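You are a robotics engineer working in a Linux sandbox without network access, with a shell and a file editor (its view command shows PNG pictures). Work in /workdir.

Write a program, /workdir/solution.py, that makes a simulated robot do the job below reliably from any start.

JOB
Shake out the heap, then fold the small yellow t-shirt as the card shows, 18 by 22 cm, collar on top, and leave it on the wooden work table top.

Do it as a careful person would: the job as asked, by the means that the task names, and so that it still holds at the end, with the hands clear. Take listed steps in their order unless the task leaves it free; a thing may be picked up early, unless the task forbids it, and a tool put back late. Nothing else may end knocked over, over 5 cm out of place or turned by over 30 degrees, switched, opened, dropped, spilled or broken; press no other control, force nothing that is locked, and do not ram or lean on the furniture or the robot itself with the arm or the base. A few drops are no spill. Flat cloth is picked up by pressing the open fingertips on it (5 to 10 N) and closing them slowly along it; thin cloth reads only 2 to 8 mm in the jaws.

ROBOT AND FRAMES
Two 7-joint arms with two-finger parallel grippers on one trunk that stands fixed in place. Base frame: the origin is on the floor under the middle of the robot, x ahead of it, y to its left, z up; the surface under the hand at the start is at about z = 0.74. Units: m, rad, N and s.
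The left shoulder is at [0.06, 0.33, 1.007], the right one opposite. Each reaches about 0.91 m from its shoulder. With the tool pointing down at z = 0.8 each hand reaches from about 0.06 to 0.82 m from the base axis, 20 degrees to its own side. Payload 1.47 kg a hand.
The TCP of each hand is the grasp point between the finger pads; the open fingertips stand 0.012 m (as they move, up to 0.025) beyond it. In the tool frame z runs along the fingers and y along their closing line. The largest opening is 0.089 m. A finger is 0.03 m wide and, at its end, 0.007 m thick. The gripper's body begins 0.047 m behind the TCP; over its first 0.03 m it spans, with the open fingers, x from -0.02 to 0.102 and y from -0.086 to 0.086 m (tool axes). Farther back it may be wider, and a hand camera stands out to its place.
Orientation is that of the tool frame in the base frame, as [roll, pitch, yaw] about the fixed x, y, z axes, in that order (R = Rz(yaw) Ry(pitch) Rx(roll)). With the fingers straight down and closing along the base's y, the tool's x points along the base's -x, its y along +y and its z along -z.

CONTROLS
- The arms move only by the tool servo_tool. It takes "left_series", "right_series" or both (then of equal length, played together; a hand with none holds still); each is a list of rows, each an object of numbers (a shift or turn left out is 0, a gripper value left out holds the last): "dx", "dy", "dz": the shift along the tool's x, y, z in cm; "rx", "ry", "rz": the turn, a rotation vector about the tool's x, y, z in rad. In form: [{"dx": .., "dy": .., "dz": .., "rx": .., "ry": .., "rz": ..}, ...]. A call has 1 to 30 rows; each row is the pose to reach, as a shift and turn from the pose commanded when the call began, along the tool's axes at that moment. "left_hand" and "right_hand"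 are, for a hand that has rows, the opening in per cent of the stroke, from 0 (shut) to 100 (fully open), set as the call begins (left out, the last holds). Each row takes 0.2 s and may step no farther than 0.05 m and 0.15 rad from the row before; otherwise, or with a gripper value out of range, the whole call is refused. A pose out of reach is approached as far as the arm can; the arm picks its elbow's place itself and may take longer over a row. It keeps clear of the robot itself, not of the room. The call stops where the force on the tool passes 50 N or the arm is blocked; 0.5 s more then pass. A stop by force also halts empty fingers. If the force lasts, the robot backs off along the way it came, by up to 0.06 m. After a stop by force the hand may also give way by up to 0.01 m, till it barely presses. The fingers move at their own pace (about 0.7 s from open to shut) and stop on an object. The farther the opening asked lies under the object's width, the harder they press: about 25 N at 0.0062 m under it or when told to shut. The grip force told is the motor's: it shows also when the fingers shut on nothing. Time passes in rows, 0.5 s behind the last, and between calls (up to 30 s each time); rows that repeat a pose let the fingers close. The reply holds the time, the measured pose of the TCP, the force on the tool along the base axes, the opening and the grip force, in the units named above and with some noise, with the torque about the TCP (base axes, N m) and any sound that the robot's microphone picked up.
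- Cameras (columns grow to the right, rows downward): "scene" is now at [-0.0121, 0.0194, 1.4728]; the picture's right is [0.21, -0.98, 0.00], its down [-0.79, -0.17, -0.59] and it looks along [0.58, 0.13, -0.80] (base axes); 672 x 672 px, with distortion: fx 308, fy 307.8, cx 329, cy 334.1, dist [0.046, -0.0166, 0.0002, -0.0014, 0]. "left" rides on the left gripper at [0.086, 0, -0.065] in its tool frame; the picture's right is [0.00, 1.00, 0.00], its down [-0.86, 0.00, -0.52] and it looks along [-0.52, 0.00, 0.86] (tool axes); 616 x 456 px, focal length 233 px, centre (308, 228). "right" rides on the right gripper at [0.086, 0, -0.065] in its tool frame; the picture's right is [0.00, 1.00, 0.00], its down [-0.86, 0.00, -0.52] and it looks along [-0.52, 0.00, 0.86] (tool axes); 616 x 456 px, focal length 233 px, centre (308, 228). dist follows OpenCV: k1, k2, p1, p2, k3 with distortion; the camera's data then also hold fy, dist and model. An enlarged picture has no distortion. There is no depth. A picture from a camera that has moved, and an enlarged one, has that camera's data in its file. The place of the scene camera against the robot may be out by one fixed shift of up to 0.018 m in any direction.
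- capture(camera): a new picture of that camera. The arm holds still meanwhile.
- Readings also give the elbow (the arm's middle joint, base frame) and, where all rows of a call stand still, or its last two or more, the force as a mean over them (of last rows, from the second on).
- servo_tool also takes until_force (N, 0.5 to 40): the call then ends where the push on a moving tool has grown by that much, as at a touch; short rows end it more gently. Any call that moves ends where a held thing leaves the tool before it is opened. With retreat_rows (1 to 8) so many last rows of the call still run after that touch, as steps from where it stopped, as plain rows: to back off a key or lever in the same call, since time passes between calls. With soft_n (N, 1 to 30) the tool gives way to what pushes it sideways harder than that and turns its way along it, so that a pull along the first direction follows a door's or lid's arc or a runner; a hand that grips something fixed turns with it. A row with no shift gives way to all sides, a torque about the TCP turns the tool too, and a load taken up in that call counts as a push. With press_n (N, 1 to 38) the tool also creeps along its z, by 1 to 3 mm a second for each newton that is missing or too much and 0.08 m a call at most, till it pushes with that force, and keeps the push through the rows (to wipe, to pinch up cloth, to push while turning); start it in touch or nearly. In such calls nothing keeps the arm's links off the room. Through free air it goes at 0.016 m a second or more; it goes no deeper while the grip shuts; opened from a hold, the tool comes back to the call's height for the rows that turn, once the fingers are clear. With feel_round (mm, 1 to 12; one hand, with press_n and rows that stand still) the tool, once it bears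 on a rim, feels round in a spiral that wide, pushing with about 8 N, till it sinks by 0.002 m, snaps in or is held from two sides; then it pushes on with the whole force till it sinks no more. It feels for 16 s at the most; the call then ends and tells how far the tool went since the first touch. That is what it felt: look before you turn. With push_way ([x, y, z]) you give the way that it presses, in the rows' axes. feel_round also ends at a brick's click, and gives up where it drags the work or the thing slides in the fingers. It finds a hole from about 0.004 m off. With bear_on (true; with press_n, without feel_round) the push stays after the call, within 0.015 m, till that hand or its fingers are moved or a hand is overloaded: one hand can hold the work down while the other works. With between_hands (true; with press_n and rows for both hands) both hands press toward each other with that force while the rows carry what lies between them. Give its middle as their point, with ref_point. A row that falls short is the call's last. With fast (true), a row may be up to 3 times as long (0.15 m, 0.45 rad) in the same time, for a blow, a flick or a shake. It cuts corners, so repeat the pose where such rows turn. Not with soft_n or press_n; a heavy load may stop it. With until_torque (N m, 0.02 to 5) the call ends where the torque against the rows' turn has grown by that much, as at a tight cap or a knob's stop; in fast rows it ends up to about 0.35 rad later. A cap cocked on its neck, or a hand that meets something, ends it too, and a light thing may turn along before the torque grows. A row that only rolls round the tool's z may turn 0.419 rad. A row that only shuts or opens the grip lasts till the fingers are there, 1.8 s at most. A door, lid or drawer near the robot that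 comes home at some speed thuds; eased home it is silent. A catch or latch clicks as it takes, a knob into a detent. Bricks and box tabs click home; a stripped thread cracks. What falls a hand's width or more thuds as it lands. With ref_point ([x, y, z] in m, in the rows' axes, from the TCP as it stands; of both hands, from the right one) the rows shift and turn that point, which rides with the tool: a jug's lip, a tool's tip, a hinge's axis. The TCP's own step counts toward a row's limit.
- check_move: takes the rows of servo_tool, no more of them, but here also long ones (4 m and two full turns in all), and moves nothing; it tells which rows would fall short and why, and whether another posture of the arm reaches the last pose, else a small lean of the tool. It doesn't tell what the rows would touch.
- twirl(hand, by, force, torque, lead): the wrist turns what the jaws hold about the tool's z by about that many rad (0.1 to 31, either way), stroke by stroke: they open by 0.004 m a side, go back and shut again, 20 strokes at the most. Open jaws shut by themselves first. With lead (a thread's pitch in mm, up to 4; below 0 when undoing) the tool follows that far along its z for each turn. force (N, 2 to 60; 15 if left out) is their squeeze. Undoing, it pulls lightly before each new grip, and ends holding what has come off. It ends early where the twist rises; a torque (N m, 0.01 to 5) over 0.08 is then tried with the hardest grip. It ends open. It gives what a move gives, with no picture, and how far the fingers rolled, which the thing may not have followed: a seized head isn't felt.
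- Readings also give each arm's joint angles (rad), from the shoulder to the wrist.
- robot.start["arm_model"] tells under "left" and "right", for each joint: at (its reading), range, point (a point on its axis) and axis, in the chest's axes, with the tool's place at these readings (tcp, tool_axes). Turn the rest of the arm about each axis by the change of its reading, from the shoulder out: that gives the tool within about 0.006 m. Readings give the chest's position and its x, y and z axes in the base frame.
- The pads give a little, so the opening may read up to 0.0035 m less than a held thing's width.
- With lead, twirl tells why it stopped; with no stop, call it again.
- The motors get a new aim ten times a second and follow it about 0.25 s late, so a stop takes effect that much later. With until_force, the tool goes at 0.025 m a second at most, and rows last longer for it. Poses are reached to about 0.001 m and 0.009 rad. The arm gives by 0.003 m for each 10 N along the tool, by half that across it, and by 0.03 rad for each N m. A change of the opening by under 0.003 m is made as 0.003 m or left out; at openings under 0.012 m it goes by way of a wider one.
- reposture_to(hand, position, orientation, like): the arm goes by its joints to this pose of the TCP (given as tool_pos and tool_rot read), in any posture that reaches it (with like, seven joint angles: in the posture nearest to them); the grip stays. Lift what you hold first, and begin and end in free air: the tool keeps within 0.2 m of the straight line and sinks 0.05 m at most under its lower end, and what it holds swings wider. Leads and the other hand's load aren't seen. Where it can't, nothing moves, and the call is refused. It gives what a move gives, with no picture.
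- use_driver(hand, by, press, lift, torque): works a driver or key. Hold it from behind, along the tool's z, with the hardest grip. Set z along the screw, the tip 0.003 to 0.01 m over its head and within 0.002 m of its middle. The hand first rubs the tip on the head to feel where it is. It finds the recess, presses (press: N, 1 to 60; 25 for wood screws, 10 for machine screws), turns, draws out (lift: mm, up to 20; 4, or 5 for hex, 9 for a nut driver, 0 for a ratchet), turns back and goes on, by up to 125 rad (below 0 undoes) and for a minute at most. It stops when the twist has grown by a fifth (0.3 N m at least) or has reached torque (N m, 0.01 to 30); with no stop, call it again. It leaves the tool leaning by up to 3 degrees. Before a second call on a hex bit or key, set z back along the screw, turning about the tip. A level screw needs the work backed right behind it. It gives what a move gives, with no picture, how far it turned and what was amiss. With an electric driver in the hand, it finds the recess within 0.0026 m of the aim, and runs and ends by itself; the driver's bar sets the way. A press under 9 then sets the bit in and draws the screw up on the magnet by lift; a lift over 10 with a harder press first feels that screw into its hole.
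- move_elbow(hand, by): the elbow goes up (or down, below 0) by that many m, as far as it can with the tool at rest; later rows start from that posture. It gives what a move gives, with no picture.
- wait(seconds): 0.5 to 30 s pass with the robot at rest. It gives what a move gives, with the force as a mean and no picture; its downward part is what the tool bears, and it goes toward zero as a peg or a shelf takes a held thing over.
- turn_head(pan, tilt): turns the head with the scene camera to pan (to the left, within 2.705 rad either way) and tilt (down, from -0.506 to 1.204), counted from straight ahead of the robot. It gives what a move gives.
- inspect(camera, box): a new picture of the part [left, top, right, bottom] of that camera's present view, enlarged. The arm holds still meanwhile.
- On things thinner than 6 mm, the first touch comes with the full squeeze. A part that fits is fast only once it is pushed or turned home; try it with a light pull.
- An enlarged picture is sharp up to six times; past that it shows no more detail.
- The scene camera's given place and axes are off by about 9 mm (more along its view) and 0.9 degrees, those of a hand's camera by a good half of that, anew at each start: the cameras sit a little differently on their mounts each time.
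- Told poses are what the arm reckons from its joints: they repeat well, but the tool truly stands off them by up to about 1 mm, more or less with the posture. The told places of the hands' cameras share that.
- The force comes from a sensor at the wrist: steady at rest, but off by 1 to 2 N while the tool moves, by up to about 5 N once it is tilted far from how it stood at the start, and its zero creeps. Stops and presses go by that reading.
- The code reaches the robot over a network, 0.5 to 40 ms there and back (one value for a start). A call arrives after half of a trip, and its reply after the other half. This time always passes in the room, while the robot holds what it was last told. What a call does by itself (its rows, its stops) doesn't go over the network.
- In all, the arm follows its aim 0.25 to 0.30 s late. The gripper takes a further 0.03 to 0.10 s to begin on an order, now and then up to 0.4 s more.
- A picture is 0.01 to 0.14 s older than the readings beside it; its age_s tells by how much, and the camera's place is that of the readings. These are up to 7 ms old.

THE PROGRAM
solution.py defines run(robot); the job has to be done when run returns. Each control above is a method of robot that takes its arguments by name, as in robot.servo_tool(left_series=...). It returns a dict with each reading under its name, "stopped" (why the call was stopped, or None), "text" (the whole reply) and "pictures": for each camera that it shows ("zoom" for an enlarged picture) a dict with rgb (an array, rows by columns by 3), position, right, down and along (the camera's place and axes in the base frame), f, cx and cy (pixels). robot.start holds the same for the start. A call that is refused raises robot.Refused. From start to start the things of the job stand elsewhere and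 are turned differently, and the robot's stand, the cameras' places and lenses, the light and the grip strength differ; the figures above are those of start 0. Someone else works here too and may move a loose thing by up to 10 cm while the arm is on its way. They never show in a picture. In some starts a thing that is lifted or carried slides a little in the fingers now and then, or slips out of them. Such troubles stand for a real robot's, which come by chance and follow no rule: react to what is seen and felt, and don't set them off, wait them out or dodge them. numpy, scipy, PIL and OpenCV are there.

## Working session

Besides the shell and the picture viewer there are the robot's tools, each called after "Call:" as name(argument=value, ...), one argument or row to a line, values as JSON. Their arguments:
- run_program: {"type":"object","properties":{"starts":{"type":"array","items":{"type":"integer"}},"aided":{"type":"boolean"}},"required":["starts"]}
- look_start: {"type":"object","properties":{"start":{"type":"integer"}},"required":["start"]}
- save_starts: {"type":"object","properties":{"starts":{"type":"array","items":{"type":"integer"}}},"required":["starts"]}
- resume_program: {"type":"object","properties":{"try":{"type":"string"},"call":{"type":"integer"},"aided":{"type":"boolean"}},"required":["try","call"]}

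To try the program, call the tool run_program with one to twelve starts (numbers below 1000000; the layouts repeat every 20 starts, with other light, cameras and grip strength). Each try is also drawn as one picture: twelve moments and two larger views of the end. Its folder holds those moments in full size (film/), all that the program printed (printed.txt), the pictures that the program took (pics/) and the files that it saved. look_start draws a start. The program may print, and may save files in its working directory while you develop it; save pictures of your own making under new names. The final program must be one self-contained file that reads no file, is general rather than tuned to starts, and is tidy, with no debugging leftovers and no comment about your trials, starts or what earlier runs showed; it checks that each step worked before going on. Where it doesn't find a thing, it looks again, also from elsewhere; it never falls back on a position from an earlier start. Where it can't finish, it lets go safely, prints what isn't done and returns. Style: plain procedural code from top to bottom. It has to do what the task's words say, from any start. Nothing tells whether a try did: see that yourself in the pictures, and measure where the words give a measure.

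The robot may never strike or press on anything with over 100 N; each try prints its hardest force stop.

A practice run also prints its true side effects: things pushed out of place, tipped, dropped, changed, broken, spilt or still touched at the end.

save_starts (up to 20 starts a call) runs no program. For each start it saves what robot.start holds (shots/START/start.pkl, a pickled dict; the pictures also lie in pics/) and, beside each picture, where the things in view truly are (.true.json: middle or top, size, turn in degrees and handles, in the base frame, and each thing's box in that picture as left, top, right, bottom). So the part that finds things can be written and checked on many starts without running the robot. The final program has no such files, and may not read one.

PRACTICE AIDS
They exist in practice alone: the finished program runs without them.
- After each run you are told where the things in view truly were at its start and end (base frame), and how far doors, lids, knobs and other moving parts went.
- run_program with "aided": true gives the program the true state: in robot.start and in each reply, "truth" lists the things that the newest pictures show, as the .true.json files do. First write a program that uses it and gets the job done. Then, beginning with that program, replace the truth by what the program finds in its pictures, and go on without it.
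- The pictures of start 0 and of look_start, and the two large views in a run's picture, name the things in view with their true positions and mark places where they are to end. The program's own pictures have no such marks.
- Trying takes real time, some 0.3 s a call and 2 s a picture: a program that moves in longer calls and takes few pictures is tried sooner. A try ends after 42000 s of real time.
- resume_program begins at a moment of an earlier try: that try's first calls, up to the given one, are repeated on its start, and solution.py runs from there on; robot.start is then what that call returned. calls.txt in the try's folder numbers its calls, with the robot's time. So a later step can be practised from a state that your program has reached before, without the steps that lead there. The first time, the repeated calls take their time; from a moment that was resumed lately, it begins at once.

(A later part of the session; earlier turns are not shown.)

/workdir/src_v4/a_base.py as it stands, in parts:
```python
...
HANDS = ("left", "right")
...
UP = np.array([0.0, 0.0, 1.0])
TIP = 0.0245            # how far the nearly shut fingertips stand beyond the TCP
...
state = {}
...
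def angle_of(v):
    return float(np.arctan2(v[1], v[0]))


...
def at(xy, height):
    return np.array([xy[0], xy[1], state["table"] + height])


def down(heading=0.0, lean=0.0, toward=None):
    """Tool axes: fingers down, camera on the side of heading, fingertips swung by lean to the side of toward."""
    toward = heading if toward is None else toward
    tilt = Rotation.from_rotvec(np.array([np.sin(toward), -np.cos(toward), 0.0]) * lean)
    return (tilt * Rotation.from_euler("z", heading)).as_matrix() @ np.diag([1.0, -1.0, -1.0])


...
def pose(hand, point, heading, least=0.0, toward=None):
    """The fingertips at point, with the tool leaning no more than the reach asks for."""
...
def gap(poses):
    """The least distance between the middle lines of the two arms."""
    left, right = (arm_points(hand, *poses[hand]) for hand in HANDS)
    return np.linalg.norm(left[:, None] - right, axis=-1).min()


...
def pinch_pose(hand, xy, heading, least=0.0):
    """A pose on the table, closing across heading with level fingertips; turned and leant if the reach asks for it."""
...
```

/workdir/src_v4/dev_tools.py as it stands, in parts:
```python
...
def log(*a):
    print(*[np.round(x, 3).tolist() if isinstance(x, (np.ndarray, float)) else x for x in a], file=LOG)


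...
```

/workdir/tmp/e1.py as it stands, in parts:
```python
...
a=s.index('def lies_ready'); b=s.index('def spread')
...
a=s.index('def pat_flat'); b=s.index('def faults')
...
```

```bash
cd /workdir; cat > tmp/t12.py <<'E'
import sys,numpy as np
sys.path.insert(0,'/workdir/dev'); import kin
exec(open('/workdir/src/a_base.py').read()); state.update(table=0.741,edge=0.404)
def arc(start, end, rise, share):
    return start + (end - start) * (1 - np.cos(np.pi * share)) / 2 + UP * rise * np.sin(np.pi * share)
for tipv in (0.205,0.243):
  for y0 in (0.03,0,-0.03):
    print('tip',tipv,'y0',y0)
    for sw in ((0.4,-0.5),(0.3,-0.3),(0.2,-0.3),(0.1,-0.4),(0.0,-0.45),(0.2,-0.4),(-0.1,-0.45),(0.35,0)):
        P={'left':pinch_pose('left',np.array([0.455,y0-0.151]),0,0.2),'right':pinch_pose('right',np.array([0.772,y0-tipv]),0,0.08)}
        E={'left':at((0.455,y0-(0.172-0.151+0.028)),0.022),'right':at((0.767,y0-(0.172-tipv+0.028-0.003)),0.022)}
        Q=np.array([0.93,0.7,0,1.69,-0.24,0.65,1.11]); gs=[];j=[]
        S=[]
        for sh in np.linspace(0,1,10):
            pts={h:arc(P[h][0],E[h],r,sh) for h,r in zip(HANDS,(0.027,0.55*(tipv-0.102)))}
            s=np.array([0.2,0])+(np.array(sw)-(0.2,0))*min(2*sh,1)
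            S.append({'left':(pts['left'],down(0,np.linalg.norm(s),angle_of(s))),'right':(pts['right'],pose('right',pts['right']+(0,0.04*sh,0),0,0.08,0)[1])})
        for hh,k in ((0.012,0.9),(0.05,1),(0.09,1)):
            S.append({h:(p+(UP-a[:,2])/2*hh+np.array([0,0.04*k,0]),a) for h,(p,a) in S[9].items()})
        for s in S:
            gs.append(gap(s)); p,a=s['left']; Q,e=kin.ik('left',Q,p-a[:,2]*TIP,a); j.append(Q.copy())
        j=np.array(j)
        print('  ',sw,'gap min %.3f at %d, end %.3f, out %.3f'%(min(gs[1:]),1+np.argmin(gs[1:]),gs[9],gs[-1]),'j6 min %.2f'%j[:,5].min(),'j5 max %.2f'%abs(j[:,4]).max(),np.round(j[-1],2))
E
python3 tmp/t12.py
```

```text
tip 0.205 y0 0.03
   (0.4, -0.5) gap min 0.131 at 9, end 0.131, out 0.137 j6 min -0.43 j5 max 1.50 [-0.3   0.12  0.61  2.52 -1.5  -0.28  1.87]
   (0.3, -0.3) gap min 0.109 at 12, end 0.114, out 0.109 j6 min -0.04 j5 max 0.28 [ 0.31 -0.03  0.37  2.56  0.28  0.2   0.41]
   (0.2, -0.3) gap min 0.102 at 12, end 0.110, out 0.102 j6 min 0.11 j5 max 0.35 [ 0.34 -0.    0.29  2.46  0.35  0.36  0.33]
   (0.1, -0.4) gap min 0.109 at 12, end 0.113, out 0.109 j6 min 0.18 j5 max 0.61 [0.18 0.03 0.39 2.4  0.61 0.48 0.05]
   (0.0, -0.45) gap min 0.115 at 12, end 0.116, out 0.115 j6 min 0.32 j5 max 0.67 [ 0.14  0.08  0.36  2.33  0.66  0.62 -0.02]
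   (0.2, -0.4) gap min 0.112 at 12, end 0.115, out 0.112 j6 min 0.01 j5 max 0.69 [-0.02 -0.01  0.65  2.49  0.69  0.33  0.01]
   (-0.1, -0.45) gap min 0.114 at 12, end 0.118, out 0.114 j6 min 0.47 j5 max 0.63 [0.18 0.15 0.29 2.22 0.61 0.76 0.01]
   (0.35, 0) gap min 0.095 at 12, end 0.104, out 0.095 j6 min 0.30 j5 max 0.49 [ 0.99  0.04 -0.24  2.37 -0.47  0.52  1.14]
tip 0.205 y0 0
   (0.4, -0.5) gap min 0.155 at 9, end 0.155, out 0.164 j6 min -0.41 j5 max 1.10 [-0.43  0.15  0.86  2.56 -1.1  -0.2   1.53]
   (0.3, -0.3) gap min 0.137 at 12, end 0.139, out 0.137 j6 min -0.01 j5 max 0.24 [0.49 0.02 0.22 2.5  0.13 0.2  0.59]
   (0.2, -0.3) gap min 0.132 at 12, end 0.137, out 0.132 j6 min 0.13 j5 max 0.27 [0.44 0.05 0.25 2.41 0.27 0.35 0.45]
   (0.1, -0.4) gap min 0.135 at 12, end 0.139, out 0.135 j6 min 0.18 j5 max 0.54 [0.17 0.08 0.46 2.36 0.54 0.45 0.16]
   (0.0, -0.45) gap min 0.139 at 12, end 0.140, out 0.139 j6 min 0.31 j5 max 0.62 [0.15 0.13 0.41 2.28 0.62 0.58 0.06]
   (0.2, -0.4) gap min 0.140 at 12, end 0.141, out 0.140 j6 min 0.02 j5 max 0.57 [0.08 0.04 0.6  2.45 0.57 0.29 0.16]
   (-0.1, -0.45) gap min 0.129 at 9, end 0.129, out 0.132 j6 min 0.47 j5 max 0.60 [0.21 0.19 0.32 2.18 0.59 0.73 0.08]
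   (0.35, 0) gap min 0.104 at 9, end 0.104, out 0.109 j6 min 0.34 j5 max 0.45 [ 1.04  0.11 -0.24  2.29 -0.44  0.55  1.16]
tip 0.205 y0 -0.03
   (0.4, -0.5) gap min 0.151 at 1, end 0.169, out 0.178 j6 min -0.38 j5 max 0.65 [-0.17  0.15  0.74  2.57 -0.65 -0.19  1.21]
   (0.3, -0.3) gap min 0.138 at 1, end 0.153, out 0.151 j6 min 0.02 j5 max 0.21 [0.65 0.08 0.1  2.43 0.04 0.21 0.71]
   (0.2, -0.3) gap min 0.136 at 1, end 0.142, out 0.147 j6 min 0.15 j5 max 0.21 [0.53 0.11 0.2  2.34 0.2  0.35 0.55]
   (0.1, -0.4) gap min 0.140 at 1, end 0.148, out 0.155 j6 min 0.19 j5 max 0.47 [0.24 0.14 0.44 2.3  0.47 0.42 0.26]
   (0.0, -0.45) gap min 0.142 at 1, end 0.147, out 0.154 j6 min 0.30 j5 max 0.57 [0.19 0.18 0.44 2.23 0.57 0.55 0.15]
   (0.2, -0.4) gap min 0.142 at 1, end 0.157, out 0.157 j6 min 0.04 j5 max 0.44 [0.17 0.1  0.55 2.4  0.44 0.27 0.31]
   (-0.1, -0.45) gap min 0.134 at 9, end 0.134, out 0.142 j6 min 0.46 j5 max 0.56 [0.24 0.24 0.35 2.13 0.56 0.7  0.15]
   (0.35, 0) gap min 0.105 at 9, end 0.105, out 0.107 j6 min 0.38 j5 max 0.41 [ 1.09  0.18 -0.25  2.2  -0.41  0.57  1.18]
tip 0.243 y0 0.03
   (0.4, -0.5) gap min 0.080 at 12, end 0.086, out 0.080 j6 min -0.43 j5 max 1.50 [-0.3   0.12  0.61  2.52 -1.5  -0.28  1.87]
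   (0.3, -0.3) gap min 0.054 at 12, end 0.073, out 0.054 j6 min -0.04 j5 max 0.28 [ 0.31 -0.03  0.37  2.56  0.28  0.2   0.41]
   (0.2, -0.3) gap min 0.048 at 12, end 0.068, out 0.048 j6 min 0.11 j5 max 0.35 [ 0.34 -0.    0.29  2.46  0.35  0.36  0.33]
   (0.1, -0.4) gap min 0.057 at 12, end 0.069, out 0.057 j6 min 0.18 j5 max 0.61 [0.18 0.03 0.39 2.4  0.61 0.48 0.05]
   (0.0, -0.45) gap min 0.066 at 12, end 0.073, out 0.066 j6 min 0.32 j5 max 0.67 [ 0.14  0.08  0.36  2.33  0.66  0.62 -0.02]
   (0.2, -0.4) gap min 0.057 at 12, end 0.071, out 0.057 j6 min 0.01 j5 max 0.69 [-0.02 -0.01  0.65  2.49  0.69  0.33  0.01]
   (-0.1, -0.45) gap min 0.060 at 12, end 0.077, out 0.060 j6 min 0.47 j5 max 0.63 [0.18 0.15 0.29 2.22 0.61 0.76 0.01]
   (0.35, 0) gap min 0.053 at 12, end 0.072, out 0.053 j6 min 0.30 j5 max 0.49 [ 0.99  0.04 -0.24  2.37 -0.47  0.52  1.14]
tip 0.243 y0 0
   (0.4, -0.5) gap min 0.118 at 12, end 0.119, out 0.118 j6 min -0.41 j5 max 1.10 [-0.43  0.15  0.86  2.56 -1.1  -0.2   1.53]
   (0.3, -0.3) gap min 0.097 at 12, end 0.106, out 0.097 j6 min -0.01 j5 max 0.24 [0.49 0.02 0.22 2.5  0.13 0.2  0.59]
   (0.2, -0.3) gap min 0.090 at 12, end 0.104, out 0.090 j6 min 0.13 j5 max 0.27 [0.44 0.05 0.25 2.41 0.27 0.35 0.45]
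   (0.1, -0.4) gap min 0.092 at 12, end 0.104, out 0.092 j6 min 0.18 j5 max 0.54 [0.17 0.08 0.46 2.36 0.54 0.45 0.16]
   (0.0, -0.45) gap min 0.098 at 12, end 0.100, out 0.098 j6 min 0.31 j5 max 0.62 [0.15 0.13 0.41 2.28 0.62 0.58 0.06]
   (0.2, -0.4) gap min 0.095 at 12, end 0.106, out 0.095 j6 min 0.02 j5 max 0.57 [0.08 0.04 0.6  2.45 0.57 0.29 0.16]
   (-0.1, -0.45) gap min 0.085 at 12, end 0.089, out 0.085 j6 min 0.47 j5 max 0.60 [0.21 0.19 0.32 2.18 0.59 0.73 0.08]
   (0.35, 0) gap min 0.075 at 9, end 0.075, out 0.077 j6 min 0.34 j5 max 0.45 [ 1.04  0.11 -0.24  2.29 -0.44  0.55  1.16]
tip 0.243 y0 -0.03
   (0.4, -0.5) gap min 0.137 at 10, end 0.137, out 0.140 j6 min -0.38 j5 max 0.65 [-0.17  0.15  0.74  2.57 -0.65 -0.19  1.21]
   (0.3, -0.3) gap min 0.117 at 12, end 0.125, out 0.117 j6 min 0.02 j5 max 0.21 [0.65 0.08 0.1  2.43 0.04 0.21 0.71]
   (0.2, -0.3) gap min 0.110 at 9, end 0.110, out 0.112 j6 min 0.15 j5 max 0.21 [0.53 0.11 0.2  2.34 0.2  0.35 0.55]
   (0.1, -0.4) gap min 0.113 at 9, end 0.113, out 0.117 j6 min 0.19 j5 max 0.47 [0.24 0.14 0.44 2.3  0.47 0.42 0.26]
   (0.0, -0.45) gap min 0.111 at 9, end 0.111, out 0.111 j6 min 0.30 j5 max 0.57 [0.19 0.18 0.44 2.23 0.57 0.55 0.15]
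   (0.2, -0.4) gap min 0.121 at 12, end 0.127, out 0.121 j6 min 0.04 j5 max 0.44 [0.17 0.1  0.55 2.4  0.44 0.27 0.31]
   (-0.1, -0.45) gap min 0.096 at 9, end 0.096, out 0.100 j6 min 0.46 j5 max 0.56 [0.24 0.24 0.35 2.13 0.56 0.7  0.15]
   (0.35, 0) gap min 0.077 at 12, end 0.078, out 0.077 j6 min 0.38 j5 max 0.41 [ 1.09  0.18 -0.25  2.2  -0.41  0.57  1.18]
```

```bash
cd /workdir; python3 - <<'E'
import glob,re,os
for d in sorted(glob.glob('runs/01[78]_*')):
    if not os.path.exists(d+'/log.txt'): continue
    L=open(d+'/log.txt').read().split('\n')
    for i,l in enumerate(L):
        if l.startswith('   side ') and L[i+1].startswith('   side '):
            o=[d[-11:],L[i+1].split()[1],'jaws',L[i+1].split()[5]]
            for m in L[i+2:]:
                if m.startswith('look') or m.startswith('   side'): break
                if 'servo' in m:
                    g=re.search(r'GAP ([0-9.]+)',m); s=re.search(r'MISS ([0-9.]+)',m)
                    o.append((g.group(1)[2:] if g else '-')+('!'+s.group(1)[2:] if s else ''))
                elif m.startswith('  folded'): o.append('F y=%s'%re.findall(r'[lr] \[[^,]*, ([^,]*),',m))
                elif m.startswith('  closed'): o.append('C')
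                elif m.startswith('REPO'): o.append('REPO')
            print(*o)
E
```

```text
017_start21 right jaws 0.242 136 139 - 150 C -!006 138 F y=['-0.05', '0.034'] 139 - - REPO -
017_start21 left jaws 0.225 135 140 147 148 C - - F y=['-0.019', '0.074'] - - - REPO -
017_start22 right jaws 0.238 133!018 138!053 134 135 133!074 - -
017_start22 right jaws 0.231 135 137 142 143 C -!006 120 F y=['-0.056', '0.02'] 119 - - REPO -
017_start22 left jaws 0.243 132 133 140 141 C -!007 134 F y=['-0.028', '0.049'] 137 - - REPO -
017_start23 right jaws 0.245 136 138 144 143 C -!008 115 F y=['-0.058', '0.045'] 114 - - REPO -
017_start23 left jaws 0.236 147 149 - - C -!007 112 F y=['-0.038', '0.056'] 106 - - REPO -
017_start24 right jaws 0.237 127!023 132 136 135 C -!006 118 F y=['-0.061', '0.025'] 117 - -!069 REPO -
017_start24 left jaws 0.233 145 148 - - C -!007 112 F y=['-0.038', '0.033'] 106 - - REPO -
017_start31 right jaws 0.242 122!007 126 134 135 C -!007 136 F y=['-0.057', '0.032'] 137 - - REPO -
017_start31 left jaws 0.239 142 143 149 149 C - 115 F y=['-0.03', '0.047'] 113 - - REPO -
018_start32 right jaws 0.21 099!057 105!123 132 132 132 - -
018_start32 right jaws 0.202 102!017 108 113 114 C 146!006 148 F y=['-0.063', '-0.007'] 147 - - REPO -
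018_start32 left jaws 0.188 107 109 115 114 C 148 133 F y=['-0.015', '0.01'] 133 - - REPO -
018_start33 right jaws 0.203 103 106 112 113 C 146 149 F y=['-0.052', '-0.005'] 149 - - -
018_start33 left jaws 0.191 100 102 108 106 C 139!008 150 F y=['-0.002', '0.019'] 149 - - REPO -
018_start34 right jaws 0.232 135!008 138 143 144 C - 118 F y=['-0.052', '0.022'] 117 - -!068 REPO REPO -
018_start34 left jaws 0.243 139 141 147 148 C -!007 100 F y=['-0.068', '0.041'] 094 - - REPO -
018_start36 right jaws 0.213 095!056 100!121 128 128 128 - -
018_start36 right jaws 0.207 093!018 097!113 105 104 104 - -
018_start36 right jaws 0.199 099 102 106 104 C 136!007 138 F y=['-0.07', '0.016'] 138 - - REPO -
018_start36 left jaws 0.202 133 136 144 145 C -!006 - F y=['0.01', '0.044'] - - - REPO -
018_start37 right jaws 0.241 137 139 149 148 C -!006 116 F y=['-0.054', '0.026'] 116 - -!064 REPO -
018_start37 left jaws 0.239 132 134 139 138 C -!010 115 F y=['-0.046', '0.049'] 113 - - REPO -
018_start38 right jaws 0.243 116 118 124 124 C -!008 119 F y=['-0.055', '0.068'] 118 - - REPO -
018_start38 left jaws 0.237 - - - - C - 093 F y=['-0.032', '0.025'] 086 - - REPO -
018_start40 right jaws 0.225 118 119 124 122 C -!008 094 F y=['-0.049', '0.031'] 092 - - REPO -
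018_start40 left jaws 0.225 126 126 133 133 C -!007 107 F y=['-0.02', '0.05'] 106 - - REPO -
018_start41 right jaws 0.218 107 110 119 118 C -!006 144 F y=['-0.041', '0.022'] 144 - - REPO -
018_start42 right jaws 0.236 124 125 133 131 C -!006 103 F y=['-0.051', '0.035'] 100 - - REPO -
018_start42 left jaws 0.236 136 138 144 144 C -!009 116 F y=['-0.055', '0.022'] 116 - - REPO -
018_start43 right jaws 0.213 105!025 112 116 116 C 148!008 148 F y=['-0.044', '0.036'] 149 - - -
018_start43 left jaws 0.234 150 - - - C -!006 - F y=['-0.017', '0.057'] - - - REPO -
```

```bash
cd /workdir; python3 - <<'E'
import glob,re,os
for d in sorted(glob.glob('runs/01[78]_*')):
    if not os.path.exists(d+'/log.txt'): continue
    L=open(d+'/log.txt').read().split('\n'); o=[]
    st=''
    for i,l in enumerate(L):
        if l.startswith('## '): st=l.split()[1]; 
        if l.startswith('## ') and st in('three','four','end'): o.append(l[3:])
        if l.startswith('  closed') and st in('two','three'): o.append(st+' w'+str(re.findall(r' w ([0-9.]+)',l)))
        if l.startswith('   widths') and st=='three': o.append(l.strip())
    if o: print(d[-11:],*o)
E
```

```text
017_start21 two w['0.002', '0.0024'] three frame [0.43, -0.003] 0.01 widths [0.19, 0.212] length 0.242
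017_start22 two w['0.0032', '0.0036'] three frame [0.443, 0.014] -0.026 widths [0.181, 0.19] length 0.227 three w['0.0084', '0.0052'] four frame [0.465, 0.018] -0.023 end frame [0.465, 0.017] -0.022
017_start23 two w['0.0024', '0.0019'] two w['0.0036', '0.0029'] three frame [0.427, 0.008] 0.021 widths [0.19, 0.187] length 0.225 three w['0.0084', '0.0084'] four frame [0.463, 0.004] 0.102 end frame [0.461, 0.004] 0.086
017_start24 two w['0.0029', '0.0029'] three frame [0.43, -0.006] 0.013 widths [0.186, 0.199] length 0.228 three w['0.0087', '0.008'] four frame [0.448, -0.008] 0.042 end frame [0.446, -0.004] 0.015
017_start31 two w['0.0027', '0.0033'] three frame [0.439, -0.004] 0.062 widths [0.187, 0.192] length 0.233 three w['0.0057', '0.0084'] four frame [0.47, -0.003] 0.071 end frame [0.468, -0.005] 0.08
018_start32 two w['0.0032', '0.0032'] three frame [0.425, -0.019] -0.032 widths [0.182, 0.168] length 0.227 three w['0.0079', '0.0065'] four frame [0.462, -0.018] -0.068 end frame [0.461, -0.018] -0.059
018_start33 two w['0.0029', '0.0036'] three frame [0.429, -0.007] -0.022 widths [0.176, 0.166] length 0.219 three w['0.0084', '0.0041'] three frame [0.431, -0.006] -0.018 widths [0.178, 0.164] length 0.218 three w['0.0072', '0.0053'] four frame [0.449, -0.007] 0.057 end frame [0.385, 0.005] -0.118
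018_start34 two w['0.0029', '0.0025'] three frame [0.432, -0.004] -0.027 widths [0.166, 0.18] length 0.228 three w['0.008', '0.0072'] four frame [0.46, -0.003] -0.031 end frame [0.447, 0.005] -0.132
018_start36 two w['0.0032', '0.0038'] three frame [0.423, 0.001] 0.065 widths [0.187, 0.164] length 0.23 three w['0.007', '0.007'] four frame [0.46, -0.002] 0.173 end frame [0.458, -0.003] 0.174
018_start37 two w['0.0028', '0.0021'] three frame [0.431, 0.015] -0.062 widths [0.185, 0.188] length 0.232 three w['0.0084', '0.0088'] four frame [0.461, 0.01] 0.001 end frame [0.406, 0.023] -0.315
018_start38 two w['0.002', '0.0033'] three frame [0.433, -0.025] 0.108 widths [0.173, 0.183] length 0.233 three w['0.0079', '0.0076'] four frame [0.455, -0.025] 0.115 end frame [0.451, -0.027] 0.12
018_start40 two w['0.0031', '0.0041'] three frame [0.423, 0.016] -0.007 widths [0.179, 0.187] length 0.228 three w['0.0082', '0.0085'] four frame [0.461, 0.011] 0.068 end frame [0.415, -0.01] 0.338
018_start42 two w['0.0044', '0.004'] three frame [0.427, -0.008] -0.001 widths [0.178, 0.179] length 0.23 three w['0.0075', '0.0104'] four frame [0.457, -0.009] 0.027 end frame [0.456, -0.01] 0.019
018_start43 two w['0.0031', '0.0019'] two w['0.0047', '0.0037'] three frame [0.424, 0.01] 0.019 widths [0.185, 0.19] length 0.228 three w['0.0081', '0.0071'] four frame [0.441, 0.009] 0.11
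```

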